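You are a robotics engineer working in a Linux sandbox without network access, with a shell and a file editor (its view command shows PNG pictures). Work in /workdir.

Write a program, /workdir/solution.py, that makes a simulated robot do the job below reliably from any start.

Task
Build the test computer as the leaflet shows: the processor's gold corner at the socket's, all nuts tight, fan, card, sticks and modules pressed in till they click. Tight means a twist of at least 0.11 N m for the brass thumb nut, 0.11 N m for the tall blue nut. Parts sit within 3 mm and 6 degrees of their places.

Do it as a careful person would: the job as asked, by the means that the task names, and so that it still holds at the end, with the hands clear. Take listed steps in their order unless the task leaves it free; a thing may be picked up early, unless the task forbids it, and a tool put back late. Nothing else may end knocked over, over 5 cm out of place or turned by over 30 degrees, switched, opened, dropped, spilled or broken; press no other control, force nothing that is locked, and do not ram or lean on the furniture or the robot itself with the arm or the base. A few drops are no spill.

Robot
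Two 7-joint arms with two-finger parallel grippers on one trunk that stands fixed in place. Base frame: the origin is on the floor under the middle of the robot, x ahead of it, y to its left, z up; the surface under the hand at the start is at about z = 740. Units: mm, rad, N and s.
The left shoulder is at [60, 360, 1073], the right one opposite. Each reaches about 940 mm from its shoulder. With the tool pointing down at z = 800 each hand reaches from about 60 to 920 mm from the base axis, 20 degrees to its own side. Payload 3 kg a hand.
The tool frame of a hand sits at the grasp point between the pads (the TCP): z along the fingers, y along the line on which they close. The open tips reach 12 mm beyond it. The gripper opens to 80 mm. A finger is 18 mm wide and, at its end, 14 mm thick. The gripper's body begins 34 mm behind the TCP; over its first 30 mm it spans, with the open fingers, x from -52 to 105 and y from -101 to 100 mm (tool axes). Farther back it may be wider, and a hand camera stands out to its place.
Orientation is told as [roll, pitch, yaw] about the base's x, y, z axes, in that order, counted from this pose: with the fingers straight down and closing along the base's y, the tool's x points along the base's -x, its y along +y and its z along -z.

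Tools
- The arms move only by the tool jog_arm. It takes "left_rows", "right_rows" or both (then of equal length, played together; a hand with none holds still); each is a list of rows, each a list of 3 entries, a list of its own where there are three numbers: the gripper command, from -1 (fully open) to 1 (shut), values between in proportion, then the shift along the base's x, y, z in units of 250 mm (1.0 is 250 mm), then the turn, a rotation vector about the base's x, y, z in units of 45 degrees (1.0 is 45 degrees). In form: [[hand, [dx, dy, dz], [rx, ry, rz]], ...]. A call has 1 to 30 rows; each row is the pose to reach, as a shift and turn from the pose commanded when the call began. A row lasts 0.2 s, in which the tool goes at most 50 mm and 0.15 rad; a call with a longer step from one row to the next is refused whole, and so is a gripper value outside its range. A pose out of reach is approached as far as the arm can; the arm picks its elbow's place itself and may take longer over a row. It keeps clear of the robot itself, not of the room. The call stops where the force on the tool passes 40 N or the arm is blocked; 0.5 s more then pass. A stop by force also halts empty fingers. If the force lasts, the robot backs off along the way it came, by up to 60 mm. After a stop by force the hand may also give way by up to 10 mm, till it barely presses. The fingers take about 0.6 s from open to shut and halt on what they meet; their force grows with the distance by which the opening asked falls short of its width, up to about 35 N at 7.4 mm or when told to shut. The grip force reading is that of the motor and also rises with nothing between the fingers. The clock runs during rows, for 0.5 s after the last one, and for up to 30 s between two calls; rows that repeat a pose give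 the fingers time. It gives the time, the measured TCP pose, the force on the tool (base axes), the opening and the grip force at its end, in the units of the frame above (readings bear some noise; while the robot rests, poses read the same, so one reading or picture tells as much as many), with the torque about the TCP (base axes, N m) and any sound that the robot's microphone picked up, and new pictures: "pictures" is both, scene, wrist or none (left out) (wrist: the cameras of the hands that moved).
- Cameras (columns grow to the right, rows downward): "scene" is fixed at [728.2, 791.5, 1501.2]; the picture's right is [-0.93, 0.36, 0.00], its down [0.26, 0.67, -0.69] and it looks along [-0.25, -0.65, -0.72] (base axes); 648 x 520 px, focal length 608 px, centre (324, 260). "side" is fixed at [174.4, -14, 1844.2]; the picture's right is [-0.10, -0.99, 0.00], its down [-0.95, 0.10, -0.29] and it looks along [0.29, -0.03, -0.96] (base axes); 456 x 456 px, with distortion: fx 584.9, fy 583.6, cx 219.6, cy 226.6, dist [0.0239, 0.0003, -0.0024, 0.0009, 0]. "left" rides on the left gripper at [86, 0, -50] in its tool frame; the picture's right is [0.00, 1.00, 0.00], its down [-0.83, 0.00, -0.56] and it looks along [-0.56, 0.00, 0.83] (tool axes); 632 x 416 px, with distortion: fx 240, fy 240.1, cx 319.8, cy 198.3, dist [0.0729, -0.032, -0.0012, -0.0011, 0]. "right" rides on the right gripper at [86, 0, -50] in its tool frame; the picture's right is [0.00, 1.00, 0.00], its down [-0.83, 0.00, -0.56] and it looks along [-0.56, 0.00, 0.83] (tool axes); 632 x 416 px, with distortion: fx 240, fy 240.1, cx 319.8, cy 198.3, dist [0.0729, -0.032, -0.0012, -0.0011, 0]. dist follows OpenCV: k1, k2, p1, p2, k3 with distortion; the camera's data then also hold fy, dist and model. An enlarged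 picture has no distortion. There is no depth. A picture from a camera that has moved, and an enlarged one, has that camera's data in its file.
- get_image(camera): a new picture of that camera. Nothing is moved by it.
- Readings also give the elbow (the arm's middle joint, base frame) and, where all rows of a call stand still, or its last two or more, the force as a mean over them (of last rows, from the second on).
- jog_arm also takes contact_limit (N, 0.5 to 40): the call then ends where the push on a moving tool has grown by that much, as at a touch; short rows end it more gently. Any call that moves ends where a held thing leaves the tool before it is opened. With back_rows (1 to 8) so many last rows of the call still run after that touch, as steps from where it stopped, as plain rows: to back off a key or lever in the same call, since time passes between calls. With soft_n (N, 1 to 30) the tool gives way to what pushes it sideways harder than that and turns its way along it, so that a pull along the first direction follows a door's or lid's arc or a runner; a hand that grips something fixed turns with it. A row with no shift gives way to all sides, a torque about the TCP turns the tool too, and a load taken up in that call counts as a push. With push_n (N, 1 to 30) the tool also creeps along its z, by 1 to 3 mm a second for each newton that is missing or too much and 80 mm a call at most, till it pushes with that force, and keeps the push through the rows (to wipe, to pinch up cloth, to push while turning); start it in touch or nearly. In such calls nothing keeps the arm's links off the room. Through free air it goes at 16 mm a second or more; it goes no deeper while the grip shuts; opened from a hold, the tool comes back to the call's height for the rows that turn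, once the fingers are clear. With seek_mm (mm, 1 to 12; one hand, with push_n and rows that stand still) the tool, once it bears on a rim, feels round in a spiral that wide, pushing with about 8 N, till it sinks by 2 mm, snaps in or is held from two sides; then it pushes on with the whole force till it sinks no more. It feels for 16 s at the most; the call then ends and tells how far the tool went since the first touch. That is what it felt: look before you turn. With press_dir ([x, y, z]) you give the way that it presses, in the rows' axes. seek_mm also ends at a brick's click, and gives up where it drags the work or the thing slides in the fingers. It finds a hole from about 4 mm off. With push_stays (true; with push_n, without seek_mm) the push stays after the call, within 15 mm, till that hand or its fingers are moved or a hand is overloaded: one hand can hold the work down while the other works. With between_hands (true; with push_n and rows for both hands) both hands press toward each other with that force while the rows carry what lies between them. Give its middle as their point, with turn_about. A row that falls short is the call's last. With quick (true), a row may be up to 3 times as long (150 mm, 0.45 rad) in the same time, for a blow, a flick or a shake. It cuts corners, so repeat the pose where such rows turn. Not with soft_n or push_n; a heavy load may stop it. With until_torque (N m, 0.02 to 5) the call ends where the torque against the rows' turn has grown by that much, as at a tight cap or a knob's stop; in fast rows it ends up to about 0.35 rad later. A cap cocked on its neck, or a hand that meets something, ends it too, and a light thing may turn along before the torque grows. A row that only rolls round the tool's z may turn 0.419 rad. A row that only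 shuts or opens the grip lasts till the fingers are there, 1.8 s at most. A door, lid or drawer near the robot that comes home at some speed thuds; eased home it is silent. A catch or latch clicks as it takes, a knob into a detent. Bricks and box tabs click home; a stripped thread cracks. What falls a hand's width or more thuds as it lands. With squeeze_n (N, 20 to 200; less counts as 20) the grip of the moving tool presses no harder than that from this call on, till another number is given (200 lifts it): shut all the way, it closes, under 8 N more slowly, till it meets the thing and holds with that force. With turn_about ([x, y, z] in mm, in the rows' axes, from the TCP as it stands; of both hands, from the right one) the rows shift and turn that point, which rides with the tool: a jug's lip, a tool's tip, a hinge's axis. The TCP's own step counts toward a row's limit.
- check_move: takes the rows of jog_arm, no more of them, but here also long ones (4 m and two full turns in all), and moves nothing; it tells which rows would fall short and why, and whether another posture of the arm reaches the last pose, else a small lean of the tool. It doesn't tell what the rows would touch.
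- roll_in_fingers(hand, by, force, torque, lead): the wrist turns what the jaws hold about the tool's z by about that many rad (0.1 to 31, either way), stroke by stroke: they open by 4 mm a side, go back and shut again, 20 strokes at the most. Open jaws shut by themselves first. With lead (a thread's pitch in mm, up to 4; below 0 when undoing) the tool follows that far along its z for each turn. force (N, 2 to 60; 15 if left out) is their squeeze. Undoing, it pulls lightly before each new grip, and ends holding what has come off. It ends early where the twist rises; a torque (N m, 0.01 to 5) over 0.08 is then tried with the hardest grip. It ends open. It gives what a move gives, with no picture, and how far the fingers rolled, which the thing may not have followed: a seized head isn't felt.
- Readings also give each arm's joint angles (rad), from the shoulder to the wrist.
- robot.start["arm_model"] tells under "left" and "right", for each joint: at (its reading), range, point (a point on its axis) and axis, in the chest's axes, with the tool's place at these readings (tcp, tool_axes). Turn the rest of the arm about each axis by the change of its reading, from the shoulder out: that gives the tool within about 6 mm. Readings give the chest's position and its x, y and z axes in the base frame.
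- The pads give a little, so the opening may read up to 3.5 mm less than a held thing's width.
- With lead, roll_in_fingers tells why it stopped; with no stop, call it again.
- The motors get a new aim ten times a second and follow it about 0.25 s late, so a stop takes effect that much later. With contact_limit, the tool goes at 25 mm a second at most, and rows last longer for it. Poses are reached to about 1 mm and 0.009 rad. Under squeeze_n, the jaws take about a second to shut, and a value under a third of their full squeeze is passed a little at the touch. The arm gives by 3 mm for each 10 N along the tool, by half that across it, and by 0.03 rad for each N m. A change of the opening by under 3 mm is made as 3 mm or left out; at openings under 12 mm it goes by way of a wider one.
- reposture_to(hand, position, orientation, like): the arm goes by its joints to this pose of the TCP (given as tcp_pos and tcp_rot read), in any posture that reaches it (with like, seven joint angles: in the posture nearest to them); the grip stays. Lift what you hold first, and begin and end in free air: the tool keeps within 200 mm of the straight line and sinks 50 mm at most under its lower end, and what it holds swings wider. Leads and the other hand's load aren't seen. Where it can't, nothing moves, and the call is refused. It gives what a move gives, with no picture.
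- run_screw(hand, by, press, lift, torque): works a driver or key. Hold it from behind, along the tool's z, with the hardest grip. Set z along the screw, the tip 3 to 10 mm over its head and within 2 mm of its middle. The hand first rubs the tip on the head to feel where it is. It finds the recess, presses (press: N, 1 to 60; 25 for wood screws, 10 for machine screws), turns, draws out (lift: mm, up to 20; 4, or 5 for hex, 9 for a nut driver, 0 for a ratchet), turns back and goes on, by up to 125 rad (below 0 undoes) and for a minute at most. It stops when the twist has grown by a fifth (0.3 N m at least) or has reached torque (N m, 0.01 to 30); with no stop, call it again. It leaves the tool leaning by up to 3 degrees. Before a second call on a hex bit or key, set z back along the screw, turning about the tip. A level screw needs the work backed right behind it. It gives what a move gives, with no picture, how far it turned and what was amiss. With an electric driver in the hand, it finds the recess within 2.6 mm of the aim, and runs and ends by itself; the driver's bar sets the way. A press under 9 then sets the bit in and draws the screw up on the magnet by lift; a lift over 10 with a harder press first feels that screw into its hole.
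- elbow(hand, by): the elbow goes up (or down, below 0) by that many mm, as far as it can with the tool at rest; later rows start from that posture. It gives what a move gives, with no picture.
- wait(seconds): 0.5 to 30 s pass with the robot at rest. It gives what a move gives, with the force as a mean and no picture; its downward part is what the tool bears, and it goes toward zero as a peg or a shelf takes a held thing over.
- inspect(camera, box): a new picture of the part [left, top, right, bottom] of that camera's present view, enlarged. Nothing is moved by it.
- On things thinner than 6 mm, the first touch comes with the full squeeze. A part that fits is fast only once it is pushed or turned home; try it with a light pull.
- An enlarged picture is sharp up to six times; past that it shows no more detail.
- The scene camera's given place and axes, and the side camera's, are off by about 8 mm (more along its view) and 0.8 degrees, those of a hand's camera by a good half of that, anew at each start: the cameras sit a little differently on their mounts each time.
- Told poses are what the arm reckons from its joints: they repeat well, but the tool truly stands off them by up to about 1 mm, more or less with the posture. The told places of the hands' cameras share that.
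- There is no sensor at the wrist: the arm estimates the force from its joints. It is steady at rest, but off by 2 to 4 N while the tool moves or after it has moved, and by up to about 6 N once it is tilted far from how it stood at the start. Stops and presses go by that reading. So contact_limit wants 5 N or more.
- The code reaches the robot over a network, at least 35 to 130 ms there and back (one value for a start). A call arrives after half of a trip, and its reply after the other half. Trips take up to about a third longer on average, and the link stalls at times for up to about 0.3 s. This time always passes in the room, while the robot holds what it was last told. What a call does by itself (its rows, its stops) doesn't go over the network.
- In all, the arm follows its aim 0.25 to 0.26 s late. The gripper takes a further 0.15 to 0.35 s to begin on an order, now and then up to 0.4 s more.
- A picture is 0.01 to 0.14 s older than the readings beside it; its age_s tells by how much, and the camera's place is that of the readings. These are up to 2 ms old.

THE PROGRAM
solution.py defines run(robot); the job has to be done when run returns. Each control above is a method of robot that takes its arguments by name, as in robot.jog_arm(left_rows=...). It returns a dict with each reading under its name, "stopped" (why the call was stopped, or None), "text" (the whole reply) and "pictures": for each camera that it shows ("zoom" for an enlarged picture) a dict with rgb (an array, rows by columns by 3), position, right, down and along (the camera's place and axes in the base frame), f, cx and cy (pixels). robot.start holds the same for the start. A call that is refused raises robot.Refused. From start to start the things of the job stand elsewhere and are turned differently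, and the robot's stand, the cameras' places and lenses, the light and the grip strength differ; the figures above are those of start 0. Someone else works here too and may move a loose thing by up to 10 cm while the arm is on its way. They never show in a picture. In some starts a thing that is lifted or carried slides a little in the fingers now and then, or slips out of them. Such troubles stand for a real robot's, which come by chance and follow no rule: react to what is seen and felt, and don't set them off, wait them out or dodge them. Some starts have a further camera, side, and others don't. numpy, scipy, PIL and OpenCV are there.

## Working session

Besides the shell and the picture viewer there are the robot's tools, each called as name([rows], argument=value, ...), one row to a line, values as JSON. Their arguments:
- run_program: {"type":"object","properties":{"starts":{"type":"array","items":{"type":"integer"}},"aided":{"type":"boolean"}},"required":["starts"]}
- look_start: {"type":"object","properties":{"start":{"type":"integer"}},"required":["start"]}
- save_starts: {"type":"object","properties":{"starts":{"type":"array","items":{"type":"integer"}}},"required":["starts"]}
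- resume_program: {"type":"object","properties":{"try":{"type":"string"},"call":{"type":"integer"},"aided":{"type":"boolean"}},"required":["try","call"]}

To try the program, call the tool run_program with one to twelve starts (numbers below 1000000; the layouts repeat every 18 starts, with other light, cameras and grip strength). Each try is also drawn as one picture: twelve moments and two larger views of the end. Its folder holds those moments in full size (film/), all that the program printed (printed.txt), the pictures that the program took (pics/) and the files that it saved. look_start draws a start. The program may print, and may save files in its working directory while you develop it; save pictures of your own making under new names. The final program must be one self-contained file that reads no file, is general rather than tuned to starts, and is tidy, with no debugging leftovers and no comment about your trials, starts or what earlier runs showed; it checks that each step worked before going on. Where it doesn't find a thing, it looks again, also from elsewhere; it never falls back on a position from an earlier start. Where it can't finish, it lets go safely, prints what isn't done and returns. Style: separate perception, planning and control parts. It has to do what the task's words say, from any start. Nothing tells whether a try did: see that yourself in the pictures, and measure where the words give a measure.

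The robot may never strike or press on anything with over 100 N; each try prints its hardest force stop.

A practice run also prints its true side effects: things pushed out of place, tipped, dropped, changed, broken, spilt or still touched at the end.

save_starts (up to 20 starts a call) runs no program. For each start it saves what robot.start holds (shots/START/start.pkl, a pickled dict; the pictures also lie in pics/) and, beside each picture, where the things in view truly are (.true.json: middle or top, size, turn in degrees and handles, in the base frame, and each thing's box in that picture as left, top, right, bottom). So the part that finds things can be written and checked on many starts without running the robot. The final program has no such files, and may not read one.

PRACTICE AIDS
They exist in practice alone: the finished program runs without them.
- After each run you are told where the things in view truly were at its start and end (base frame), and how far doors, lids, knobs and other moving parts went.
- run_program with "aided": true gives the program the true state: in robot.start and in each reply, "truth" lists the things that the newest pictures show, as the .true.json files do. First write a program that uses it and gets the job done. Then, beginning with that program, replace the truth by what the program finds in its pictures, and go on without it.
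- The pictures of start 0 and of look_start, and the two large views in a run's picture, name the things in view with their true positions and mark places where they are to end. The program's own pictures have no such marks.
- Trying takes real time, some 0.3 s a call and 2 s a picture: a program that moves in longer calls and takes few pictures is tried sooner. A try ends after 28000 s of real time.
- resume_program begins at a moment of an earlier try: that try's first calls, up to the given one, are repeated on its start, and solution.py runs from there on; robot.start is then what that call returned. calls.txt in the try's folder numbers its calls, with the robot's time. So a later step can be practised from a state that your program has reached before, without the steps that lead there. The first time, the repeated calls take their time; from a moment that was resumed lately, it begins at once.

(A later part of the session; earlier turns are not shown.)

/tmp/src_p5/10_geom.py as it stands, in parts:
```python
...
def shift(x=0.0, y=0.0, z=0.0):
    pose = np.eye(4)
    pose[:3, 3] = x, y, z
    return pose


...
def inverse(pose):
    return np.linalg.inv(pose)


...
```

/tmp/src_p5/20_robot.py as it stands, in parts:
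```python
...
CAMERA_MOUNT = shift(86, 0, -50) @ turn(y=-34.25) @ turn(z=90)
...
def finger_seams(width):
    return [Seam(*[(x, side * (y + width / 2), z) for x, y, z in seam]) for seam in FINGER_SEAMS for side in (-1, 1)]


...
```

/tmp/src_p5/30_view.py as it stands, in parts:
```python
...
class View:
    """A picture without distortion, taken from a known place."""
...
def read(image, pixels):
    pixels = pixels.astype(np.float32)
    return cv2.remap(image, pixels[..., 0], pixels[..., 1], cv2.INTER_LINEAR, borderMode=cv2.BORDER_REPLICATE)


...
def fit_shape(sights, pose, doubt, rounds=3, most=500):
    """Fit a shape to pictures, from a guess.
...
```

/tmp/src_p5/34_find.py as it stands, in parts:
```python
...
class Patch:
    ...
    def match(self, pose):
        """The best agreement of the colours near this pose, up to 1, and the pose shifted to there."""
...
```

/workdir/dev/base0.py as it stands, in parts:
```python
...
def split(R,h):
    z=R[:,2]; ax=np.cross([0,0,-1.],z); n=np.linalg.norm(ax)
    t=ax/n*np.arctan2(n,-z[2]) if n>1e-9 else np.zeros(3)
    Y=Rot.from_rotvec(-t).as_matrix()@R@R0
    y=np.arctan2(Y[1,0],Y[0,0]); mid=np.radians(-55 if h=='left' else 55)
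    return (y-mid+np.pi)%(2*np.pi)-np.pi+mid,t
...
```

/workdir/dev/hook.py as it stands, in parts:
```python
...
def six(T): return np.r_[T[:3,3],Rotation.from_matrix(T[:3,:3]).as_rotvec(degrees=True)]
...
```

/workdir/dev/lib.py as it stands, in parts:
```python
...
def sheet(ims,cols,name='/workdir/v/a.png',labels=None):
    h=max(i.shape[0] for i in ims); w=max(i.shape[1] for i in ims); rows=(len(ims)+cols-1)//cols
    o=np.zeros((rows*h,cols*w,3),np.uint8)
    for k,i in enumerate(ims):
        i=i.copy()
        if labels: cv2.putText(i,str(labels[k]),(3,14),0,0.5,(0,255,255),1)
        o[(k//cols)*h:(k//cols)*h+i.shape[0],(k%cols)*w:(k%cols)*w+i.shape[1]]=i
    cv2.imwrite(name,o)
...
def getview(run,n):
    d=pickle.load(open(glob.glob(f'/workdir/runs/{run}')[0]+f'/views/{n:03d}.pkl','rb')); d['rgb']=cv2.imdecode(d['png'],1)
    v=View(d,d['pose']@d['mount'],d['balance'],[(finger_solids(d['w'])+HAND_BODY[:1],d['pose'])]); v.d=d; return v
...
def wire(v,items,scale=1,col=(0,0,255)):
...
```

```bash
cd /workdir; cat dev/s1.py; cat dev/lib.py; python3 dev/s1.py 3 036_start215:76 036_start215:79 036_start215:83 036_start215:102 036_start215:109 036_start215:123; grep -n "calib" runs/036_start2*/log.txt runs/036_start198/log.txt | cut -c1-150
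```

```text
exec(open('/workdir/dev/lib.py').read())
items=[a.split(':') for a in sys.argv[2:]]
ims=[];lab=[]
for r,n in items:
    v=getview(r,int(n)); ims.append(cv2.resize(show(v),None,fx=0.66,fy=0.66,interpolation=cv2.INTER_AREA)); lab.append(f'{r[-3:]} v{n}')
sheet(ims,int(sys.argv[1]),labels=lab)
import glob,pickle,sys,time
for _f in sorted(glob.glob('/workdir/src/*.py')): exec(compile(open(_f).read(),_f,'exec'))
np.set_printoptions(precision=2,suppress=True,linewidth=200)
def load(run): return pickle.load(open(glob.glob(f'/workdir/runs/{run}')[0]+'/log.pkl','rb'))
def told(p):
    M=np.array([p['right'],p['down'],p['along']]).T; u,s,v=np.linalg.svd(M); T=np.eye(4); T[:3,:3]=u@v; T[:3,3]=p['position']; return T
def tcp(p):
    T=np.eye(4); T[:3,:3]=p['R']; T[:3,3]=p['tcp']; return T
NOM=np.eye(4); NOM[:3,:3]=np.array([[0,1,0],[-np.cos(np.radians(34)),0,-np.sin(np.radians(34))],[-np.sin(np.radians(34)),0,np.cos(np.radians(34))]]).T; NOM[:3,3]=86,0,-50
def six(T): return np.r_[T[:3,3],Rotation.from_matrix(T[:3,:3]).as_rotvec(degrees=True)]
def overlay(view,items,scale=1,gamma=0.7,crop=None):
    im=(255*(np.clip(view.rgb,0,255)/255)**gamma).astype(np.uint8)[...,::-1].copy()
    im=cv2.resize(im,None,fx=scale,fy=scale,interpolation=cv2.INTER_CUBIC)
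    for solids,pose in items:
        P,N,t,o=edge_points(solids,pose,view,900)
        for q,k in zip(view.project(carry(pose,P)),t):
            q=(q+0.5)*scale-0.5
            im[int(round(q[1])),int(round(q[0]))]=(0,0,255) if k else (255,0,255)
            if scale>1.4: cv2.circle(im,(int(q[0]*16),int(q[1]*16)),10,(0,0,255) if k else (255,0,255),-1,cv2.LINE_AA,4)
    if crop: im=im[int(crop[1]*scale):int(crop[3]*scale),int(crop[0]*scale):int(crop[2]*scale)]
    return im
def sheet(ims,cols,name='/workdir/v/a.png',labels=None):
    h=max(i.shape[0] for i in ims); w=max(i.shape[1] for i in ims); rows=(len(ims)+cols-1)//cols
    o=np.zeros((rows*h,cols*w,3),np.uint8)
    for k,i in enumerate(ims):
        i=i.copy()
        if labels: cv2.putText(i,str(labels[k]),(3,14),0,0.5,(0,255,255),1)
        o[(k//cols)*h:(k//cols)*h+i.shape[0],(k%cols)*w:(k%cols)*w+i.shape[1]]=i
    cv2.imwrite(name,o)
def ray(view,uv):
    f=(np.array(uv,float)-view.centre)/view.focal
    return view.camera[:3,:3]@np.r_[f,1]
def onplane(view,uv,axis,val,pose=np.eye(4)):
    B=inverse(pose); e=carry(B,view.eye); r=B[:3,:3]@ray(view,uv)
    return e+r*(val-e[axis])/r[axis]
def measure(make,par,sets,free,its=5,reach=(1.5,1.0,0.7,0.5,0.5,0.5,0.5,0.5),prior=1.0,verbose=True):
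    """make(par,extra)->solids; sets: list of dict(views=[(view,extra)],pose,doubt). Joint fit of dimensions and poses."""
    par=dict(par); p0=dict(par); nf=len(free)
    for it in range(its):
        H=np.eye(nf)*prior; b=np.array([p0[k]-par[k] for k in free],float)*prior; keep=[]; errs=[]; cache={}
        for S in sets:
            basis=np.diag(np.array(S['doubt'],float))[np.array(S['doubt'])>0]
            Js,Ks,es,ws=[],[],[],[]
            for v,x in S['views']:
                if x not in cache: cache[x]=(make(par,x),[make({**par,k:par[k]+0.01},x) for k in free])
                sol,alts=cache[x]
                ev=Evidence(sol,S['pose'],v,reach[it]*3,700)
                if len(ev.points)<5: continue
                e,s=ev.nearest(S['pose'],max(reach[it]*ev.scale*0.6,0.8))
                K=np.zeros((len(e),nf))
                for o in set(ev.owner):
                    m=ev.owner==o; P=ev.points[m]; a=sol[o].starts; d=sol[o].ends-a
                    t=np.clip(np.einsum('pek,ek->pe',P[:,None]-a,d)/np.maximum((d*d).sum(1),1e-9),0,1)
                    i=np.linalg.norm(a+t[...,None]*d-P[:,None],axis=2).argmin(1); t=t[np.arange(len(P)),i]
                    for k,alt in enumerate(alts):
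                        Q=alt[o].starts[i]+(alt[o].ends-alt[o].starts)[i]*t[:,None]
                        K[m,k]=np.sum((v.project(carry(S['pose'],Q))-ev.pixels[m])*ev.normals[m],1)/0.01
                Js.append(ev.rates(S['pose'],basis) if len(basis) else np.zeros((len(e),0))); Ks.append(K); es.append(e)
                ws.append(s/(1+(e/max(reach[it]*ev.scale*0.5,0.8))**2)**2)
                errs.append(e[s>0.4])
            J,K,e,w=np.vstack(Js),np.vstack(Ks),np.concatenate(es),np.concatenate(ws)
            A=np.linalg.inv(J.T@(J*w[:,None])+np.eye(len(basis))*1.0); B=J.T@(K*w[:,None]); c=J.T@(w*e)
            H+=K.T@(K*w[:,None])-B.T@A@B; b+=K.T@(w*e)-B.T@A@c; keep.append((S,basis,A,B,c))
        d=np.linalg.solve(H,b) if nf else np.zeros(0)
        for k,x in zip(free,d): par[k]+=x
        for S,basis,A,B,c in keep:
            if len(basis): S['pose']=nudged(S['pose'],(A@(c-B@d))@basis)
    sd=np.sqrt(np.diag(np.linalg.inv(H))) if nf else []
    if verbose: print('rms',round(1.48*np.median(abs(np.concatenate(errs))),2),' '.join(f'{k}={par[k]:.2f}'+('?' if s>0.3 else '') for k,s in zip(free,sd)))
    return par
def ba_mount(t,r):
    T=NOM@turn(*r); T[:3,3]+=t; return T
BA={4:((4.68,4.73,-4.21),(0.44,-0.68,0.06)),22:((-8.24,-1.07,1.8),(0.24,-0.48,0.27)),9:((-1.23,4.23,0.98),(-0.58,-0.48,0.42))}
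def getview(run,n):
    d=pickle.load(open(glob.glob(f'/workdir/runs/{run}')[0]+f'/views/{n:03d}.pkl','rb')); d['rgb']=cv2.imdecode(d['png'],1)
    v=View(d,d['pose']@d['mount'],d['balance'],[(finger_solids(d['w'])+HAND_BODY[:1],d['pose'])]); v.d=d; return v
def allviews(run,tag=None):
    n=len(glob.glob(glob.glob(f'/workdir/runs/{run}')[0]+'/views/*.pkl')); V=[getview(run,i+1) for i in range(n)]
    return [v for v in V if tag is None or v.d['tag']==tag]
def show(v,scale=1,gamma=0.7): return overlay(v,[],scale,gamma)
def tri(pairs):
    A=np.zeros((3,3));b=np.zeros(3)
    for v,uv in pairs:
        r=unit(ray(v,uv)); M=np.eye(3)-np.outer(r,r); A+=M; b+=M@v.eye
    return np.linalg.solve(A,b)
def ortho(v,pose,xs,ys,z,S,gamma=0.6,grid=10):
    X,Y=np.meshgrid(np.arange(xs[1],xs[0],-1/S),np.arange(ys[1],ys[0],-1/S),indexing='ij')
    im=read(v.rgb,v.project(carry(pose,np.stack([X,Y,np.full_like(X,z)],-1))))
    im=(255*(np.clip(im,0,255)/255)**gamma).astype('u1')[...,::-1].copy()
    if grid:
        for x in range(int(np.ceil(xs[0]/grid))*grid,int(xs[1])+1,grid):
            r=int(round((xs[1]-x)*S)); cv2.line(im,(0,r),(8,r),(0,0,255)); cv2.putText(im,str(x),(9,r+4),0,0.35,(0,0,255))
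            for y in range(int(np.ceil(ys[0]/grid))*grid,int(ys[1])+1,grid): cv2.circle(im,(int(round((ys[1]-y)*S)),r),1,(0,0,255),-1)
        for y in range(int(np.ceil(ys[0]/grid))*grid,int(ys[1])+1,grid):
            c=int(round((ys[1]-y)*S)); cv2.putText(im,str(y),(c-10,12),0,0.35,(0,0,255))
    return im
def old005(i):
    p=load('005_start0')[i]; m=MOUNT0[p['cam']]; v=View(p,tcp(p)@m,(.98,.98,1.045),[(finger_solids(80)+HAND_BODY[:1],tcp(p))]); return v
MOUNT0={'left':getview('010*',7).d['mount'],'right':getview('010*',24).d['mount']}
import re
def kind_of(n): return next(k for k in KINDS+[TRAY] if k.name.startswith(n))
_PL=[FRAME_PLACE]+[p for ps in STEPS for p in ps]
def restore(d):
    sc=Scene(d['tray'],d.get('leaflet',d['tray']@BEHIND_FRAME)); sc.seen=np.unpackbits(d['seen'])[:len(sc.seen)]>0
    for n,pose,pl,done in d['things']:
        t=Thing(kind_of(n),pose); t.place=None if pl is None else _PL[pl]; t.done=done; sc.things.append(t)
    for t,f in zip(sc.things,d.get('flags',[])): t.doubtful,t.askew=f
    sc.upset={k for k in KINDS if k.name in d.get('upset',[])}
    return sc
def ids(run):
    out=[]
    for l in open(glob.glob(f'/workdir/runs/{run}')[0]+'/log.txt'):
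        m=re.match(r'\[\d+\] id v(\d+) (.*?) ([\d.-]+) \[(.*)\] yaw (\S+) tilt (\d+)',l)
        if m: out.append((int(m[1]),kind_of(m[2]),float(m[3]),np.array(m[4].split(),float)))
    return out
def reid(run,n):
    _,kind,m0,pos=next(e for e in ids(run) if e[0]==n); v=getview(run,n)
    if not v.d['state']: return v,kind,*identify(v,kind,v.project(pos),unblocked(v),lambda *a:TABLE)
    sc=restore(v.d['state']); vb=v.behind(sc.blockers())
    px=(np.array(v.rgb.shape[1::-1])-1)/2 if kind.radius<100 and v.inside(v.project(pos),60) and length(v.project(pos)-[316,208])<90 else v.project(pos+(0,0,8))
    m,pose=identify(vb,kind,px,sc.unexplained(vb,kind.tints)&unblocked(v),sc.support); return vb,kind,m,pose
def idsheet(items,cols=3,scale=0.66):
    ims=[];lab=[]
    for run,n in items:
        v,k,m,pose=reid(run,n); ims.append(cv2.resize(overlay(v,[(k.solids,pose)]),None,fx=scale,fy=scale,interpolation=cv2.INTER_AREA) if scale<1 else overlay(v,[(k.solids,pose)],scale)); lab.append(f'{run[-2:]} v{n} {k.name[:6]} {m:.2f} c{colour_score(v,k,pose):.2f}')
    sheet(ims,cols,labels=lab)
def wire(v,items,scale=1,col=(0,0,255)):
    im=show(v,scale)
    for solids,pose in items:
        eye=carry(inverse(pose),v.eye)
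        for s in solids:
            if s.show=='none': continue
            a,b,_=s.edges_from(eye)
            for p,q in zip(a,b):
                P=carry(pose,np.linspace(p,q,20)); P=P[(P-v.eye)@v.camera[:3,2]>5]
                if len(P)>1: cv2.polylines(im,[np.clip(((v.project(P)+.5)*scale-.5)*16,-1e6,1e6).astype(np.int32)],False,col,1,cv2.LINE_AA,4)
    return im
def tl(T): return f'({T[0,3]:.0f},{T[1,3]:.0f},{T[2,3]:.0f} y{heading(T[:3,1])-90:.0f} p{np.degrees(np.arcsin(np.clip(T[2,0],-1,1))):.0f})'
def state(run,call):
    folder=glob.glob(f'/workdir/runs/{run}')[0]; files=sorted(glob.glob(folder+'/states/*.pkl')); first=pickle.load(open(files[0],'rb'))
    d=pickle.load(open([f for f in files if int(f[-8:-4])<=call][-1],'rb')); sc=restore(d['scene'])
    for t in sc.things: t.pose=t.pose.copy(); t.pose[:3,:3]=Rotation.from_matrix(t.pose[:3,:3]).as_matrix()
    P=Planner(sc,{k:Arm(first['start'],k) for k in('left','right')}); P.busy_side=d['busy']; return sc,P
def trs(t): return f'DRAG {t.pick.side} {t.cost:.1f} {tl(t.pick.tool)} -> {tl(t.put.tool)}' if t.thing and t.hold is None else f'{t.thing.kind.name} {t.pick.side} {t.cost:.1f} {tl(t.pick.tool)} c{t.pick.cost:.1f} -> {tl(t.put.tool)} c{t.put.cost:.1f} {"PLACE" if t.place else "ASIDE"}{" ROUGH"*t.hold.pinch.rough}{" HANDOVER"*bool(t.handover)} {t.hold.tool[:3,3].round(1)}' if t.thing else 'none'
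runs/036_start200/log.txt:4:[8] calib left 0.84 [ 2.35 -4.92 -4.1 0.43 -0.25 -0.17] [1.01 0.99 1.01]
runs/036_start200/log.txt:8:[16] calib right 0.85 [ 0.73 3.05 -0.46 -0.08 -0.13 0.15] [1.02 0.99 0.99]
runs/036_start201/log.txt:4:[8] calib left 0.9 [-0.5 -4.07 1.94 -0.11 -0.04 0.47] [1.07 0.99 0.95]
runs/036_start201/log.txt:8:[16] calib right 0.85 [-1.78 0.84 -0.51 0.87 0.16 0.21] [1.06 0.98 0.96]
runs/036_start202/log.txt:4:[8] calib left 0.89 [-0.17 -0.18 2.89 0.15 -0.29 -0.17] [1.13 1. 0.9 ]
runs/036_start202/log.txt:8:[16] calib right 0.86 [ 2.59 -1.45 -2.82 -0.07 -0.36 -0.14] [1.04 1.01 0.95]
runs/036_start203/log.txt:4:[8] calib left 0.89 [ 0.04 -1.57 -6.49 0.16 -0.13 0.14] [1.02 0.98 1. ]
runs/036_start203/log.txt:8:[16] calib right 0.83 [-6.35 -0.63 -2.64 0.66 0.11 -0.28] [1. 0.98 1.01]
runs/036_start204/log.txt:4:[8] calib left 0.85 [ 1.37 0.61 12.34 -0.15 -0.22 0.08] [1.03 1. 0.98]
runs/036_start204/log.txt:8:[16] calib right 0.87 [-0.71 1.44 -2.25 0.03 0.17 0.02] [1.08 1. 0.93]
runs/036_start205/log.txt:4:[8] calib left 0.89 [-1.79 -1.05 -8.91 -0.02 -0.31 -0.07] [1.02 0.99 0.99]
runs/036_start205/log.txt:8:[16] calib right 0.88 [-1.25 4.58 -6.71 0.69 0.22 0.02] [1.04 0.98 0.98]
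runs/036_start206/log.txt:4:[8] calib left 0.89 [-1.04 -4.53 -4.05 0.13 -0.96 -0.02] [1.03 1. 0.97]
runs/036_start206/log.txt:8:[16] calib right 0.91 [ 1.67 0.02 -8.61 -0.19 0.47 -0.07] [0.98 1. 1.02]
runs/036_start207/log.txt:4:[8] calib left 0.88 [ 4.25 4.43 -5.48 0.1 -0.1 0.04] [1.07 0.99 0.94]
runs/036_start207/log.txt:8:[16] calib right 0.87 [-2.56 2.14 5.42 -0.18 0.38 -0.6 ] [1.06 0.99 0.96]
runs/036_start208/log.txt:4:[8] calib left 0.85 [ 1.87 -2.69 7.19 -0.25 -0.15 -0.22] [1.02 0.99 1. ]
runs/036_start208/log.txt:8:[16] calib right 0.88 [-3.63 2.26 -7.72 0.49 0.52 0.08] [1.02 0.98 1. ]
runs/036_start213/log.txt:4:[8] calib left 0.84 [-4.56 0.71 -1.67 0.01 -0.38 -0.09] [1.01 0.98 1.01]
runs/036_start213/log.txt:8:[16] calib right 0.94 [-1.34 -1.15 -7.28 0.13 0.58 -0.11] [0.98 1. 1.03]
runs/036_start215/log.txt:4:[8] calib left 0.29 [ 2.32 -5.51 7.6 -1.47 0.13 -0.18] [1.08 0.99 0.94]
runs/036_start215/log.txt:8:[16] calib left 0.23 [2.2 1.11 0.21 0.37 0.38 0.21] [1.08 0.99 0.94]
runs/036_start215/log.txt:12:[24] calib left 0.28 [ 2.7 -5.86 7.53 -1.63 -0.05 -0.02] [1.08 0.99 0.93]
runs/036_start215/log.txt:16:[32] calib right 0.82 [0.18 2.81 7.13 0.13 0.05 0.16] [1.03 1. 0.97]
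runs/036_start198/log.txt:4:[8] calib left 0.88 [-1.68 2.88 -0.47 0.21 -0.2 0.37] [1.06 0.99 0.95]
runs/036_start198/log.txt:8:[16] calib right 0.83 [ 0.2 -0.16 11.39 0.74 0.13 0.09] [1.09 0.98 0.94]
```

```bash
cd /workdir; cat src/32_camera*; grep -n "def calibrate" -A40 src/50_hand*
```

```text
def fit_camera(sights):
    """The camera's pose on the hand and its white balance, from views of the grey fingers."""
    pose, _ = fit_shape(sights, np.eye(4), (10, 7, 10, 0, 0, 0), rounds=2)
    pose, score = fit_shape(sights, pose, (1.5, 1.5, 1.5, 1, 1, 1))
    pose, score = fit_shape(sights, pose, (1, 1, 1, 1, 1, 1), rounds=2)
    greys = []
    for view, seams in sights:
        spots = [seam.middle + (0, 2.4 * np.sign(seam.middle[1]), 0) for seam in seams[2:4]]
        pixels = view.project(carry(pose, spots))
        greys += list(read(cv2.blur(view.rgb, (7, 7)), pixels[None])[0][view.inside(pixels, 5)])
    grey = np.mean(greys, 0) if greys else np.ones(3)
    return inverse(pose) @ CAMERA_MOUNT, grey.mean() / grey, score


146:    def calibrate(self):
147-        """Find where the camera sits on the hand, from pictures of the fingers."""
148-        sights = []
149-        for opening, sides in ((14, (0,)), (OPEN, (-1, 1))):
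150-            self.set_fingers(opening)
151-            self.settle()
152-            for side in sides:
153-                middle = np.array([0, side * (self.width / 2 + 10), -4])
154-                picture = self.snap(carry(self.pose, middle + [(0, -42, 0), (0, 42, 0)]))
155-                sights.append((View(picture, CAMERA_MOUNT), finger_seams(self.width)))
156-        self.mount, self.balance, score = fit_camera(sights)
157-        return score
158-
159-
```

```bash
cd /workdir; cat src/30_view*; grep -n "def finger_seams" -A22 src/20_robot*
```

```text
# ---------------------------------------------------------------------------
# Perception: pictures and the fitting of shapes to their edges
# ---------------------------------------------------------------------------

# Hue, its tolerance and the least saturation of each colour that things have.
HUES = {'teal': (184, 16, 0.22), 'orange': (22, 11, 0.45), 'gold': (59, 26, 0.48),
        'red': (1, 10, 0.4), 'blue': (219, 16, 0.3), 'purple': (270, 24, 0.24),
        'green': (128, 34, 0.18), 'tan': (38, 12, 0.2)}


def ramp(values, start, end):
    return np.clip((values - start) / (end - start), 0, 1)


class View:
    """A picture without distortion, taken from a known place."""

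    def __init__(self, picture, camera, balance=(1.0, 1.0, 1.0), blockers=()):
        self.rgb = picture['rgb'].astype(np.float32) * np.float32(balance)
        self.focal = picture['f']
        self.centre = np.array([picture['cx'], picture['cy']]) - 0.5
        self.camera = camera
        self.eye = camera[:3, 3]
        self.blockers = list(blockers)
        self._tints = {}

    def behind(self, blockers):
        """The same view with more things in its way."""
        other = copy.copy(self)
        other.blockers = self.blockers + list(blockers)
        return other

    def project(self, points):
        local = (np.asarray(points, float) - self.eye) @ self.camera[:3, :3]
        depth = np.maximum(local[..., 2:], 1.0)
        return local[..., :2] / depth * self.focal + self.centre

    def inside(self, pixels, border=0.0):
        size = np.array(self.rgb.shape[1::-1]) - 1
        return np.all((pixels >= border) & (pixels <= size - border), -1)

    def on_level(self, pixels, height):
        """Where the rays of these pixels meet a level plane."""
        flat = (np.asarray(pixels, float) - self.centre) / self.focal
        rays = np.concatenate([flat, np.ones_like(flat[..., :1])], -1) @ self.camera[:3, :3].T
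        return self.eye + rays * (height - self.eye[2]) / np.minimum(rays[..., 2:], -1e-3)

    def hidden(self, points, margin=0.5):
        """Which points lie behind the things that stand in this view's way."""
        covered = np.zeros(len(points), bool)
        for solids, pose in self.blockers:
            back = inverse(pose)
            eye, local = carry(back, self.eye), carry(back, points)
            ways = unit(local - eye)
            for solid in solids:
                toward = solid.middle - eye
                near = (ways @ toward) ** 2 > toward @ toward - (solid.radius + 2 * margin) ** 2
                if near.any() and not solid.flat and solid.distance(eye) > margin:
                    covered[near] |= solid.hides(eye, local[near], margin)
        return covered

    def tint(self, name):
        """How well each pixel has the named colour, from 0 to 1."""
        if name not in self._tints:
            if 'hsv' not in self._tints:
                self._tints['hsv'] = cv2.split(cv2.cvtColor(cv2.GaussianBlur(self.rgb, (0, 0), 0.7),
                                                            cv2.COLOR_RGB2HSV))
            hue, saturation, value = self._tints['hsv']
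            if name in HUES:
                middle, tolerance, least = HUES[name]
                fit = (ramp(np.abs(wrap(hue - middle)), tolerance + 4, tolerance - 4)
                       * ramp(saturation, least - 0.07, least + 0.07) * ramp(value, 14, 30))
            elif name == 'dark':
                fit = ramp(value, 130, 20) * (1 - self.tint('teal') * ramp(value, 30, 55))
            elif name == 'light':
                fit = ramp(value, 40, 190) * ramp(saturation, 0.45, 0.2)
            else:
                fit = ramp(saturation * value / (value + 20), 0.27, 0.13)
            self._tints[name] = fit.astype(np.float32)
        return self._tints[name]


def read(image, pixels):
    pixels = pixels.astype(np.float32)
    return cv2.remap(image, pixels[..., 0], pixels[..., 1], cv2.INTER_LINEAR, borderMode=cv2.BORDER_REPLICATE)


def edge_points(solids, pose, view, most=500):
    """Points on a shape's visible edges: place, outward way in the picture, tint and solid.

    An edge with the shape's own colour on both sides is left out.
    """
    eye = carry(inverse(pose), view.eye)
    shown = [(index, solid, *solid.edges_from(eye)) for index, solid in enumerate(solids) if solid.show != 'none']
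    starts, ends, outline = (np.concatenate([entry[k] for entry in shown]) for k in (2, 3, 4))
    owner = np.concatenate([np.full(len(entry[2]), entry[0]) for entry in shown])
    first, last = view.project(carry(pose, starts)), view.project(carry(pose, ends))
    reach = np.r_[0, np.cumsum(np.minimum(np.linalg.norm(last - first, axis=1), 800))]
    step = max(2.5, reach[-1] / (1.6 * most))
    marks = np.arange(step / 2, reach[-1], step)
    edge = np.searchsorted(reach, marks) - 1
    share = (marks - reach[edge]) / (reach[edge + 1] - reach[edge])
    points = starts[edge] + (ends - starts)[edge] * share[:, None]
    world = carry(pose, points)
    pixels = view.project(world)
    keep = view.inside(pixels, 3) & ~view.hidden(world)
    for solid in solids:
        if not solid.flat:
            keep &= ~solid.hides(eye, points, -0.04)
    edge, points, pixels = edge[keep], points[keep], pixels[keep]
    normals = unit((last - first)[edge] @ [[0, 1], [-1, 0]])
    middles = view.project(carry(pose, [solid.middle for solid in solids]))[owner[edge]]
    normals *= np.where(np.sum(normals * (pixels - middles), 1) < 0, -1, 1)[:, None]
    tints = np.array([solid.tint or '' for solid in solids])[owner[edge]]
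    tints = np.where(outline[edge], tints, '')
    beside = points + 0.6 * normals @ (pose[:3, :3].T @ view.camera[:3, :2]).T
    keep = np.ones(len(points), bool)
    for solid in solids:
        own = tints == solid.tint
        if own.any() and not solid.flat:
            keep[own] &= ~solid.hides(eye, 2 * beside[own] - eye, 0.0)
    return points[keep], normals[keep], tints[keep], owner[edge][keep]


class Evidence:
    """The picture's edge strength along the normals of a shape's edge points."""

    def __init__(self, solids, pose, view, reach, most):
        self.view = view
        self.points, self.normals, tints, self.owner = edge_points(solids, pose, view, most)
        self.pixels = view.project(carry(pose, self.points))
        self.scale = view.focal / max(length(carry(pose, self.points.mean(0)) - view.eye), 1.0) if len(tints) else 1.0
        self.step = max(0.75, reach * self.scale / 22)
        self.offsets = np.arange(-24, 25) * self.step
        self.strength = np.zeros((len(tints), len(self.offsets)), np.float32)
        if not len(tints):
            return
        lines = self.pixels[:, None] + self.normals[:, None] * self.offsets[:, None]
        across = self.normals[:, None, ::-1] * [1, -1] * 1.2 * self.step
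        image = cv2.GaussianBlur(view.rgb, (0, 0), 0.75 * self.step + 0.2)
        colours = (read(image, lines) + read(image, lines + across) + read(image, lines - across)) / 3
        self.slope = np.linalg.norm(np.gradient(colours, axis=1), axis=2) * view.inside(lines)
        contrast = self.slope / np.sqrt(colours.mean(2) + 15)
        self.strength = contrast ** 2 / (contrast ** 2 + 0.45 ** 2)
        gap = self.normals[:, None] * max(2.5, 1.5 * self.step)
        for name in set(tints) - {''}:
            own = tints == name
            change = read(view.tint(name), (lines - gap)[own]) - read(view.tint(name), (lines + gap)[own])
            self.strength[own] *= ramp(change, -0.02, 0.3)
        self.strength[tints == ''] *= 0.6
        self.best = np.where(tints == '', 0.6, 1.0)

    def moved(self, pose):
        """How far each point has gone along its normal at this pose, in pixels."""
        return np.sum((self.view.project(carry(pose, self.points)) - self.pixels) * self.normals, 1)

    def rates(self, pose, basis):
        """Pixels of travel along the normals for each unit of each free motion."""
        here = self.moved(pose)
        return np.stack([(self.moved(nudged(pose, way * 0.01)) - here) / 0.01 for way in basis], 1)

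    def nearest(self, pose, width):
        """For each point the way to the likeliest edge near it, and that edge's strength."""
        slope, rows = self.slope, np.arange(len(self.points))
        peak = np.zeros_like(slope, bool)
        peak[:, 1:-1] = (slope[:, 1:-1] >= slope[:, :-2]) & (slope[:, 1:-1] > slope[:, 2:])
        away = self.offsets - self.moved(pose)[:, None]
        merit = peak * self.strength * slope ** 0.3 * np.exp(-0.5 * (away / width) ** 2)
        index = np.clip(merit.argmax(1), 1, len(self.offsets) - 2)
        before, at, after = (slope[rows, index + k] for k in (-1, 0, 1))
        fine = np.clip(0.5 * (before - after) / np.minimum(before - 2 * at + after, -1e-6), -0.5, 0.5)
        return away[rows, index] + fine * self.step, self.strength[rows, index] * peak[rows, index]


def nudged(pose, motion):
    """The pose after a small shift and turn in its own axes."""
    return pose @ shift(*motion[:3]) @ turn(*motion[3:])


def search_pose(proofs, pose, basis):
    """The mix of free motions that brings most edge points onto edges."""
    random = np.random.default_rng(1)
    rates = np.vstack([proof.rates(pose, basis) / proof.step for proof in proofs]).astype(np.float32)
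    strength = np.vstack([proof.strength for proof in proofs])
    rows = np.arange(len(rates)) * strength.shape[1]
    seeds = np.zeros((1, len(basis)))
    for spread, blur, count in ((0.55, 1.6, 1500), (0.16, 1.1, 700), (0.05, 0.7, 400)):
        table = cv2.GaussianBlur(strength, (9, 1), blur)
        table[:, [0, -1]] = 0
        trials = seeds[random.integers(len(seeds), size=count)] + random.normal(0, spread, (count, len(basis)))
        trials = np.vstack([seeds, trials]).astype(np.float32)
        columns = np.clip(trials @ rates.T + 24.5, 0, 48).astype(np.int32)
        scores = table.ravel()[columns + rows].mean(1) - 0.004 * np.sum(trials ** 2, 1)
        seeds = trials[np.argsort(-scores)[:8]]
    return nudged(pose, seeds[0] @ basis)


def settle_pose(proofs, pose, basis, widths):
    """Robust least squares onto the nearest edges; also gives the share of edges that were met."""
    rates = np.vstack([proof.rates(pose, basis) / proof.step for proof in proofs])
    total = np.zeros(len(basis))
    for width in widths:
        found = [proof.nearest(pose, width * proof.step) for proof in proofs]
        error = np.concatenate([way / proof.step for (way, _), proof in zip(found, proofs)])
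        strength = np.concatenate([merit for _, merit in found])
        weight = strength / (1 + (error / width) ** 2) ** 2
        stiffness = rates.T @ (rates * weight[:, None]) + 25 * np.eye(len(basis))
        change = np.linalg.solve(stiffness, rates.T @ (weight * error) - 25 * total)
        total += change
        pose = nudged(pose, change @ basis)
    met = strength * np.exp(-0.5 * (error / 2.0) ** 2)
    return pose, float(met.sum() / sum(proof.best.sum() for proof in proofs))


def fit_shape(sights, pose, doubt, rounds=3, most=500):
    """Fit a shape to pictures, from a guess.

    sights pairs each view with the solids that it shows; doubt gives how far the guess may be
    off along and about the shape's own axes (0 holds it). Gives the pose and a score up to 1.
    """
    basis = np.diag(np.array(doubt, float))[np.array(doubt) > 0]
    size = max(length(solid.middle) + solid.radius for solid in sights[0][1] if solid.show != 'none')
    reach = 1.2 * max(doubt[:3]) + np.radians(max(doubt[3:])) * size * 0.8
    score = 0.0
    for stage in range(rounds):
        shrink = 0.3 ** stage
        proofs = [Evidence(solids, pose, view, reach * shrink, most) for view, solids in sights]
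        proofs = [proof for proof in proofs if len(proof.points) > 5]
        if not proofs:
            return pose, 0.0
        if stage == 0 or (stage == 1 and max(proof.step for proof in proofs) > 0.9):
            pose = search_pose(proofs, pose, basis * shrink)
        pose, score = settle_pose(proofs, pose, basis, (2.0, 1.5, 1.2, 1.0, 1.0))
    return pose, score


26:def finger_seams(width):
27-    return [Seam(*[(x, side * (y + width / 2), z) for x, y, z in seam]) for seam in FINGER_SEAMS for side in (-1, 1)]
28-
29-
30-def finger_solids(width):
31-    solids = []
32-    for side in (-1, 1):
33-        solids.append(box((-9, 9), (side * width / 2, side * (width / 2 + 14.3)), (-6, FINGER_TIP)))
34-        solids.append(Solid([(side * (y + width / 2), z) for y, z in SHANK_OUTLINE], -10.5, 10.5, at=ALONG_X))
35-    return solids
36-
37-
38-def tool_pose(position, yaw=0.0, pitch=0.0):
39-    """The tool pointing down, turned by yaw; a pitch brings its camera's view nearer to straight down."""
40-    return shift(*position) @ turn(z=yaw) @ turn(y=pitch) @ DOWNWARD
41-
42-
```

```bash
cd /workdir; cat > /tmp/c1.py <<'E'
exec(open('/workdir/dev/lib.py').read())
ims=[]
for r,ns in(('036_start215',(1,2,3)),('036_start215',(10,11,12))):
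  for n in ns:
    v=getview(r,n); d=v.d; w=View(d,CAMERA_MOUNT)
    ims.append(cv2.resize(wire(w,[(finger_seams(d['w']),np.eye(4))]),None,fx=.66,fy=.66,interpolation=cv2.INTER_AREA))
sheet(ims,3)
E
python3 /tmp/c1.py; grep -h "calib" runs/*/log.txt | sed 's/.*calib //' | sort -k2 -n | head -12; grep -h calib runs/*/log.txt | wc -l
```

```text
left 0.23 [2.2 1.11 0.21 0.37 0.38 0.21] [1.08 0.99 0.94]
left 0.28 [ 2.7 -5.86 7.53 -1.63 -0.05 -0.02] [1.08 0.99 0.93]
left 0.29 [ 2.32 -5.51 7.6 -1.47 0.13 -0.18] [1.08 0.99 0.94]
left 0.77 [-1.81 0.39 1.52 0.23 -0.12 -0.01] [1.03 0.98 0.99]
left 0.79 [-1.3 1.54 12.34 -0.36 0.09 -0.24] [1.06 1. 0.95]
right 0.79 [-2.7 -3.04 8.51 0.4 -0.01 0.02] [0.96 1. 1.04]
right 0.81 [-0.12 -1.07 3.47 0.24 -0.54 -0.01] [1.03 0.98 0.99]
right 0.82 [ 4.56 0.99 -5.08 0.19 -0.56 0.44] [1.1 0.98 0.94]
right 0.82 [0.18 2.81 7.13 0.13 0.05 0.16] [1.03 1. 0.97]
left 0.83 [ 1.14 0.81 2.62 0.18 -0.2 -0.01] [1.14 0.97 0.91]
left 0.83 [-0.3 -7.98 1.88 -0.4 0.55 -0.15] [1. 0.98 1.02]
right 0.83 [ 0.2 -0.16 11.39 0.74 0.13 0.09] [1.09 0.98 0.94]
164
```

View /workdir/v/a.png

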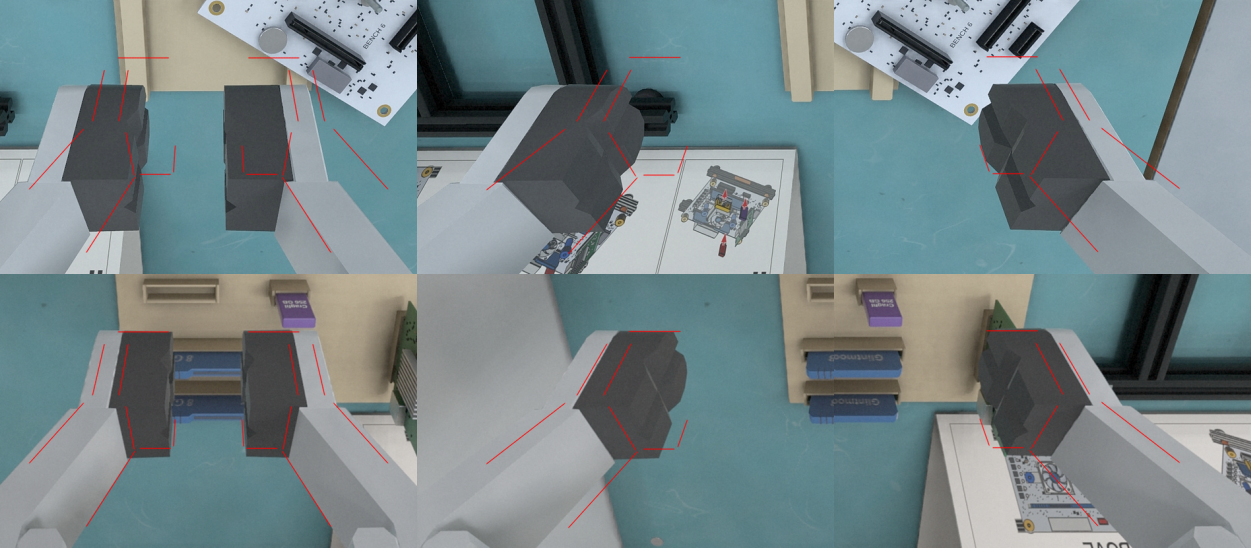

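```bash
cd /workdir; python3 - <<'E'
import glob,re,numpy as np
np.set_printoptions(precision=2,suppress=True,linewidth=200)
seen={}
for f in sorted(glob.glob('runs/*/log.txt')):
    s=f.split('start')[1].split('/')[0]
    for l in open(f):
        m=re.match(r'\[\d+\] calib (\w+) ([\d.]+) \[(.*?)\]',l)
        if m and float(m[2])>.5: seen[s,m[1]]=np.array(m[3].split(),float)
A=np.array(list(seen.values())); print(len(A),A.mean(0),A.std(0),A.min(0),A.max(0))
E
sed -n 1,25p src/20_robot*; sed -n 1,145p src/50_hand*
```

```text
155 [-0.26 -0.04 -0.93  0.14 -0.03 -0.  ] [2.83 2.71 5.49 0.3  0.3  0.26] [ -9.66  -7.98 -12.09  -0.89  -0.96  -0.6 ] [ 7.41  5.72 12.34  0.9   0.76  0.73]
# ---------------------------------------------------------------------------
# Shapes: the hand
# ---------------------------------------------------------------------------

TABLE = 740.0
OPEN = 80.0
FINGER_TIP = 12.0
CAMERA_MOUNT = shift(86, 0, -50) @ turn(y=-34.25) @ turn(z=90)
# Outlines in (y, z) become prisms along x in this frame.
ALONG_X = np.array([[0, 0, 1, 0], [1, 0, 0, 0], [0, 1, 0, 0], [0, 0, 0, 1.0]])
# Outlines in (z, x) become prisms along y in this frame.
ALONG_Y = np.array([[0, 1, 0, 0], [0, 0, 1, 0], [1, 0, 0, 0], [0, 0, 0, 1.0]])

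# Crisp edges of one finger, with y counted outward from its pad's face.
FINGER_SEAMS = [((7, 1.5, 11), (7, 12.5, 11)), ((9, 9.42, -4.6), (9, 9.42, 6.4)),
                ((9, 14.32, -4.6), (9, 14.32, 6.4)), ((-9, 0.7, -5.54), (-9, 7, -5.54)),
                ((8, 8.02, -6.19), (-8, 8.02, -6.19)), ((9.04, 15.64, -6.15), (9.93, 21.72, -16.65)),
                ((-8.83, 7.97, -6.15), (-9.9, 15.19, -18.65)), ((-9, 0.12, -5.1), (-9, 0.12, 0.4))]
SHANK_OUTLINE = [(8, -6), (15.6, -6), (27, -25), (27, -35), (14, -35)]
PALM_OUTLINE = [(-93, -34), (93, -34), (101, -44), (104, -108), (-104, -108), (-101, -44)]
HAND_BODY = [Solid(PALM_OUTLINE, -19.5, 19.5, at=ALONG_X), box((-53, -20), (-18, 18), (-90, -44)),
             box((70, 109), (-17, 17), (-82, -47)), box((20, 75), (-8, 8), (-100, -68)),
             box((-26, 26), (-70, 70), (-100, -60)), rod(0, 0, 110, (-280, -105))]


# ---------------------------------------------------------------------------
# Control: one hand and its camera
# ---------------------------------------------------------------------------

# How far the arm gives under a downward push, in mm for each N, and the share of that by which it skids outward.
GIVE, SKID = 0.5, 0.18


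class Link:
    """The connection to the robot, with its newest readings and a count of the clicks it has heard."""

    def __init__(self, robot):
        self.robot = robot
        self.readings = dict(robot.start)
        self.clicks = 0

    def call(self, control, **arguments):
        try:
            reply = getattr(self.robot, control)(**arguments)
        except self.robot.Refused as refusal:
            raise Trouble(f'{control} was refused: {refusal}') from refusal
        self.readings.update(reply)
        sounds = [line for line in reply['text'].split('\n') if 'heard' in line]
        self.clicks += any('snap' in sound or 'click' in sound for sound in sounds)
        return reply


class Hand:
    """Moves one hand, works its fingers and takes its pictures."""

    def __init__(self, link, side):
        self.link, self.side = link, side
        self.arm = Arm(link.robot.start, side)
        self.opening = OPEN
        self.aim = self.pose
        self.swaying = False
        self.mount = CAMERA_MOUNT
        self.balance = np.ones(3)
        self.lens = link.robot.start['pictures'].get(side) or link.call('get_image', camera=side)['pictures'][side]

    def reading(self, name):
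        return np.array(self.link.readings[f'{self.side}_{name}'], float)

    @property
    def pose(self):
        pose = shift(*self.reading('tcp_pos'))
        pose[:3, :3] = Rotation.from_euler('xyz', self.reading('tcp_rot')).as_matrix()
        return pose @ DOWNWARD

    @property
    def position(self):
        return self.reading('tcp_pos')

    @property
    def width(self):
        return float(self.reading('grip_width'))

    @property
    def joints(self):
        return self.reading('joint angles')

    def jog(self, poses, openings=None, trim=0.0, **options):
        """Pass through these poses in one call, and keep track of what the arm now aims at.

        trim is the share of the miss at the end that later moves make up for.
        """
        openings = openings or [self.opening] * len(poses)
        self.opening, self.swaying = openings[-1], True
        rows = [[float(1 - opening / 40), ((pose[:3, 3] - self.aim[:3, 3]) / 250).tolist(),
                 (turn_between(self.aim, pose) / 45).tolist()] for pose, opening in zip(poses, openings)]
        reply = self.link.call('jog_arm', **{f'{self.side}_rows': rows}, pictures='none', **options)
        wanted, miss = poses[-1], self.position - poses[-1][:3, 3]
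        yielded = reply['stopped'] or {'push_n', 'soft_n'} & set(options)
        if yielded or (trim and length(miss) > 3):
            self.aim = self.pose
        else:
            self.aim = placed(turn(*trim * turn_between(wanted, self.pose)) @ wanted, wanted[:3, 3] + trim * miss)
        return reply

    def go(self, *targets, step=40.0, **options):
        """Move straight from one target to the next; gives the last reply."""
        stops = [self.aim, *targets]
        poses = [pose for start, end in zip(stops, stops[1:]) for pose in self.arm.way(start, end, step)]
        while True:
            reply = self.jog(poses[:28], trim=0.25, **options)
            if reply['stopped'] or len(poses) <= 28:
                return reply
            poses = self.arm.way(self.aim, poses[28], step) + poses[29:]

    def push_way(self, force):
        """The way to aim a push that is to act straight down."""
        return unit(-UP - SKID * (force > 15) * unit((self.position - self.arm.points[0]) * (1, 1, 0)))

    def seek(self, force):
        """Feel round for a hole under what the hand holds, and push it in."""
        self.jog([self.aim] * 2, push_n=force, seek_mm=3, press_dir=self.push_way(force).tolist())

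    def press(self, force):
        """Bear down on what the tool touches, and ease off again."""
        start, way = self.aim, self.push_way(force)
        if not self.jog([start] * 8, push_n=force, press_dir=way.tolist())['stopped']:
            depth = start[2, 3] - self.position[2] + GIVE * self.reading('ft_force')[2]
            self.aim = shift(*depth * way) @ start
        self.go(*[shift(z=6) @ start] * 2, step=8)
        self.aim = self.pose

    def take_posture(self, pose, joints):
        """Go to a pose by the joints, if the robot finds a way; else the arm stays as it is."""
        angles = Rotation.from_matrix((pose @ DOWNWARD)[:3, :3]).as_euler('xyz')
        with contextlib.suppress(Trouble):
            self.link.call('reposture_to', hand=self.side, position=pose[:3, 3].tolist(), orientation=angles.tolist(),
                           like=np.asarray(joints).tolist())
            self.aim, self.swaying = self.pose, True

    def set_fingers(self, opening, **options):
        self.opening = float(np.clip(opening, 0, OPEN))
        return self.jog([self.aim] * 3, **options)

    def settle(self):
        if self.swaying:
            self.link.call('wait', seconds=0.6)
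            self.swaying = False

    def snap(self, points=None):
        """A picture enlarged about these points, or else the camera's whole view."""
        self.settle()
        rows, columns = self.lens['rgb'].shape[:2]
        frame = np.array([0, 0, columns, rows])
        if points is not None:
            pixels = View(self.lens, self.pose @ self.mount).project(points)
            low, high = np.clip(pixels.min(0), 0, frame[2:]), np.clip(pixels.max(0), 0, frame[2:])
            half = frame[2:] / 2 * np.clip(((high - low) / frame[2:]).max(), 1 / 6, 1)
            middle = np.clip((low + high) / 2, half, frame[2:] - half)
            frame = np.r_[middle - half, middle + half]
        reply = self.link.call('inspect', camera=self.side, box=[int(round(value)) for value in frame])
        return reply['pictures']['zoom']

    def view(self, points=None, load=None):
        """A view in the base frame; load is what the hand holds, as solids and their pose in the tool."""
        self.settle()
        blockers = [(finger_solids(self.width) + HAND_BODY[:1], self.pose)]
        if load:
            blockers.append((load[0], self.pose @ load[1]))
        return View(self.snap(points), self.pose @ self.mount, self.balance, blockers)
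```

```bash
cd /workdir; grep -n "^FOUND\|^STILL_THERE\|BUILD_FOUND\b.*=\|FOUND,.*=\|^STAR\|def leading" -A1 src/*.py; cat > /tmp/c2.py <<'E'
exec(open('/workdir/dev/lib.py').read())
def sights(r,ns,M=CAMERA_MOUNT):
    out=[]
    for n in ns:
        d=getview(r,n).d; out.append((View(d,M),finger_seams(d['w'])))
    return out
for ns in((1,2,3),(4,5,6),(7,8,9)):
    S=sights('036_start215',ns); t=time.time(); res=[]
    for g in [(0,0,0)]+list(itertools.product((-9,9),(-8,8),(-12,12))):
        pose,_=fit_shape(S,shift(*g),(10,7,10,0,0,0),rounds=2)
        pose,score=fit_shape(S,pose,(1.5,1.5,1.5,1,1,1))
        pose,score=fit_shape(S,pose,(1,1,1,1,1,1),rounds=2)
        m=inverse(pose)@CAMERA_MOUNT
        res.append((round(score,2),(m-CAMERA_MOUNT)[:3,3].round(1),six(inverse(CAMERA_MOUNT)@m).round(1)))
    print(time.time()-t)
    for r in res: print(r)
E
python3 /tmp/c2.py; grep -n "calib" -B3 -A3 dev/hook.py
```

```text
src/10_geom.py:6:STAR = np.vstack([np.eye(3), -np.eye(3)])
src/10_geom.py-7-DOWNWARD = np.diag([-1.0, 1.0, -1.0, 1.0])
--
src/10_geom.py:52:def leading(entries):
src/10_geom.py-53-    return entries[0]
--
src/34_find.py:6:WORTH_A_LOOK, STILL_THERE, THIN_FOUND, FOUND = 0.25, 0.36, 0.42, 0.52
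src/34_find.py:7:BUILD_FOUND = 0.55
src/34_find.py-8-
1.4094247817993164
(0.29, array([0.2, 2.5, 9.1]), array([ 2.5, -5.3,  7.4, -1.3,  0. , -0.1]))
(0.2, array([ 7.1, 13.2,  1.8]), array([13.2, -6.9, -2.5,  0. , -0. , -0.2]))
(0.18, array([ 12.6,  -0.7, -10.8]), array([ -0.7,  -4.4, -16. ,  -0.3,  -0.5,   0.1]))
(0.22, array([ 9.2, -8.7,  2.4]), array([-8.7, -9. , -3.2, -0.2, -0. ,  0. ]))
(0.21, array([  4.7,  -1.6, -14.3]), array([ -1.6,   4.2, -14.5,   0.1,  -0.1,  -1. ]))
(0.86, array([-10.5,   4.5,  13.6]), array([ 4.5,  1. , 17.1,  0.1, -0.1,  0.1]))
(0.2, array([ -9.8,   2.4, -13.8]), array([ 2.4, 15.9, -5.9, -0.1, -0.2,  0.1]))
(0.31, array([-10.8,  -0.5,  13. ]), array([-0.5,  1.6, 16.9,  0.6, -0. ,  0. ]))
(0.23, array([ -4.2,  -3.3, -18.8]), array([ -3.3,  14. , -13.2,   0.3,   0.4,  -0.1]))
1.3278639316558838
(0.24, array([-1. ,  2.3, -0.4]), array([2.3, 1. , 0.2, 0.3, 0.3, 0.2]))
(0.2, array([15.2,  9.3,  8.6]), array([  9.3, -17.4,  -1.5,   0.7,   0.1,   0.1]))
(0.22, array([16.7, 14.4, -6.6]), array([ 14.4, -10.1, -14.9,  -0.3,  -0.5,   0.6]))
(0.27, array([ 17.8, -10.5,   5.3]), array([-10.5, -17.7,  -5.6,  -0.5,   0.4,   0.3]))
(0.26, array([15.4, -1.8, -5.8]), array([ -1.8,  -9.5, -13.5,  -0.4,   0.3,   0.9]))
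(0.85, array([-10.5,   4.7,  13.6]), array([ 4.7,  1. , 17.2,  0.1, -0.2,  0.1]))
(0.26, array([-12.8,   5.3, -16.7]), array([ 5.3, 20. , -6.6,  0.5, -0.6, -0.2]))
(0.24, array([-11.6,  -7.7,   6.1]), array([-7.7,  6.1, 11.6, -0.2, -0.1,  0.2]))
(0.28, array([ -2. ,  -5.1, -20.2]), array([ -5.1,  13.1, -15.6,   0.3,  -0.6,   0.4]))
1.3868181705474854
(0.29, array([0.7, 2.8, 9.6]), array([ 2.8, -6. ,  7.5, -1.7, -0.1,  0. ]))
(0.22, array([ 6.6, 14.6,  1.3]), array([14.6, -6.2, -2.6,  0.4, -0.5,  0.1]))
(0.2, array([  2.9,   4.5, -15. ]), array([  4.5,   6. , -14. ,   0.7,   0.3,  -0.4]))
(0.3, array([12.6, -8.5,  8.3]), array([ -8.5, -15.1,  -0.2,   0.3,   0.5,  -0.4]))
(0.24, array([  7. ,  -2. , -11.2]), array([ -2. ,   0.5, -13.3,  -1. ,   0.1,  -0.2]))
(0.87, array([-10.4,   4.7,  13.6]), array([ 4.7,  1. , 17.1,  0.1, -0.1,  0.1]))
(0.22, array([ -6.7,  11.6, -16.1]), array([11.6, 14.6, -9.6,  0. , -0. , -0.8]))
(0.23, array([-18.2,  -6.5,   9. ]), array([-6.5, 10. , 17.7,  0.3, -0.2, -0. ]))
(0.25, array([ -5.6,  -2.7, -20.2]), array([ -2.7,  16. , -13.5,   0.2,  -0. ,  -0.7]))
53-    owner.__setitem__(name,g) if isinstance(owner,dict) else setattr(owner,name,g)
54-_g=globals(); _nop=lambda *a,**k:None
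55-_wrap(Scene,'__init__',lambda r,b,s,tray,lf:(_G.update(scene=s,leaflet=lf),dbg('tray',six(tray),'leaflet',six(inverse(tray@BEHIND_FRAME)@lf))))
56:_wrap(Hand,'calibrate',lambda r,b,h:dbg('calib',h.side,round(r,2),six(inverse(CAMERA_MOUNT)@h.mount),h.balance))
57-_wrap(_g,'identify',lambda r,b,v,kind,*a:dbg('id',f'v{_N[0]}',kind.name,round(r[0],2),r[1][:3,3].round(1),'yaw',round(heading(r[1][:3,1])-90),'tilt',round(angle_between(r[1][:3,2],UP))))
58-_wrap(_g,'judge',lambda r,b,*a:_G.update(merit=r[0]))
59-_wrap(_g,'fit_shape',lambda r,b,*a,**k:_G.update(score=r[1]))
```

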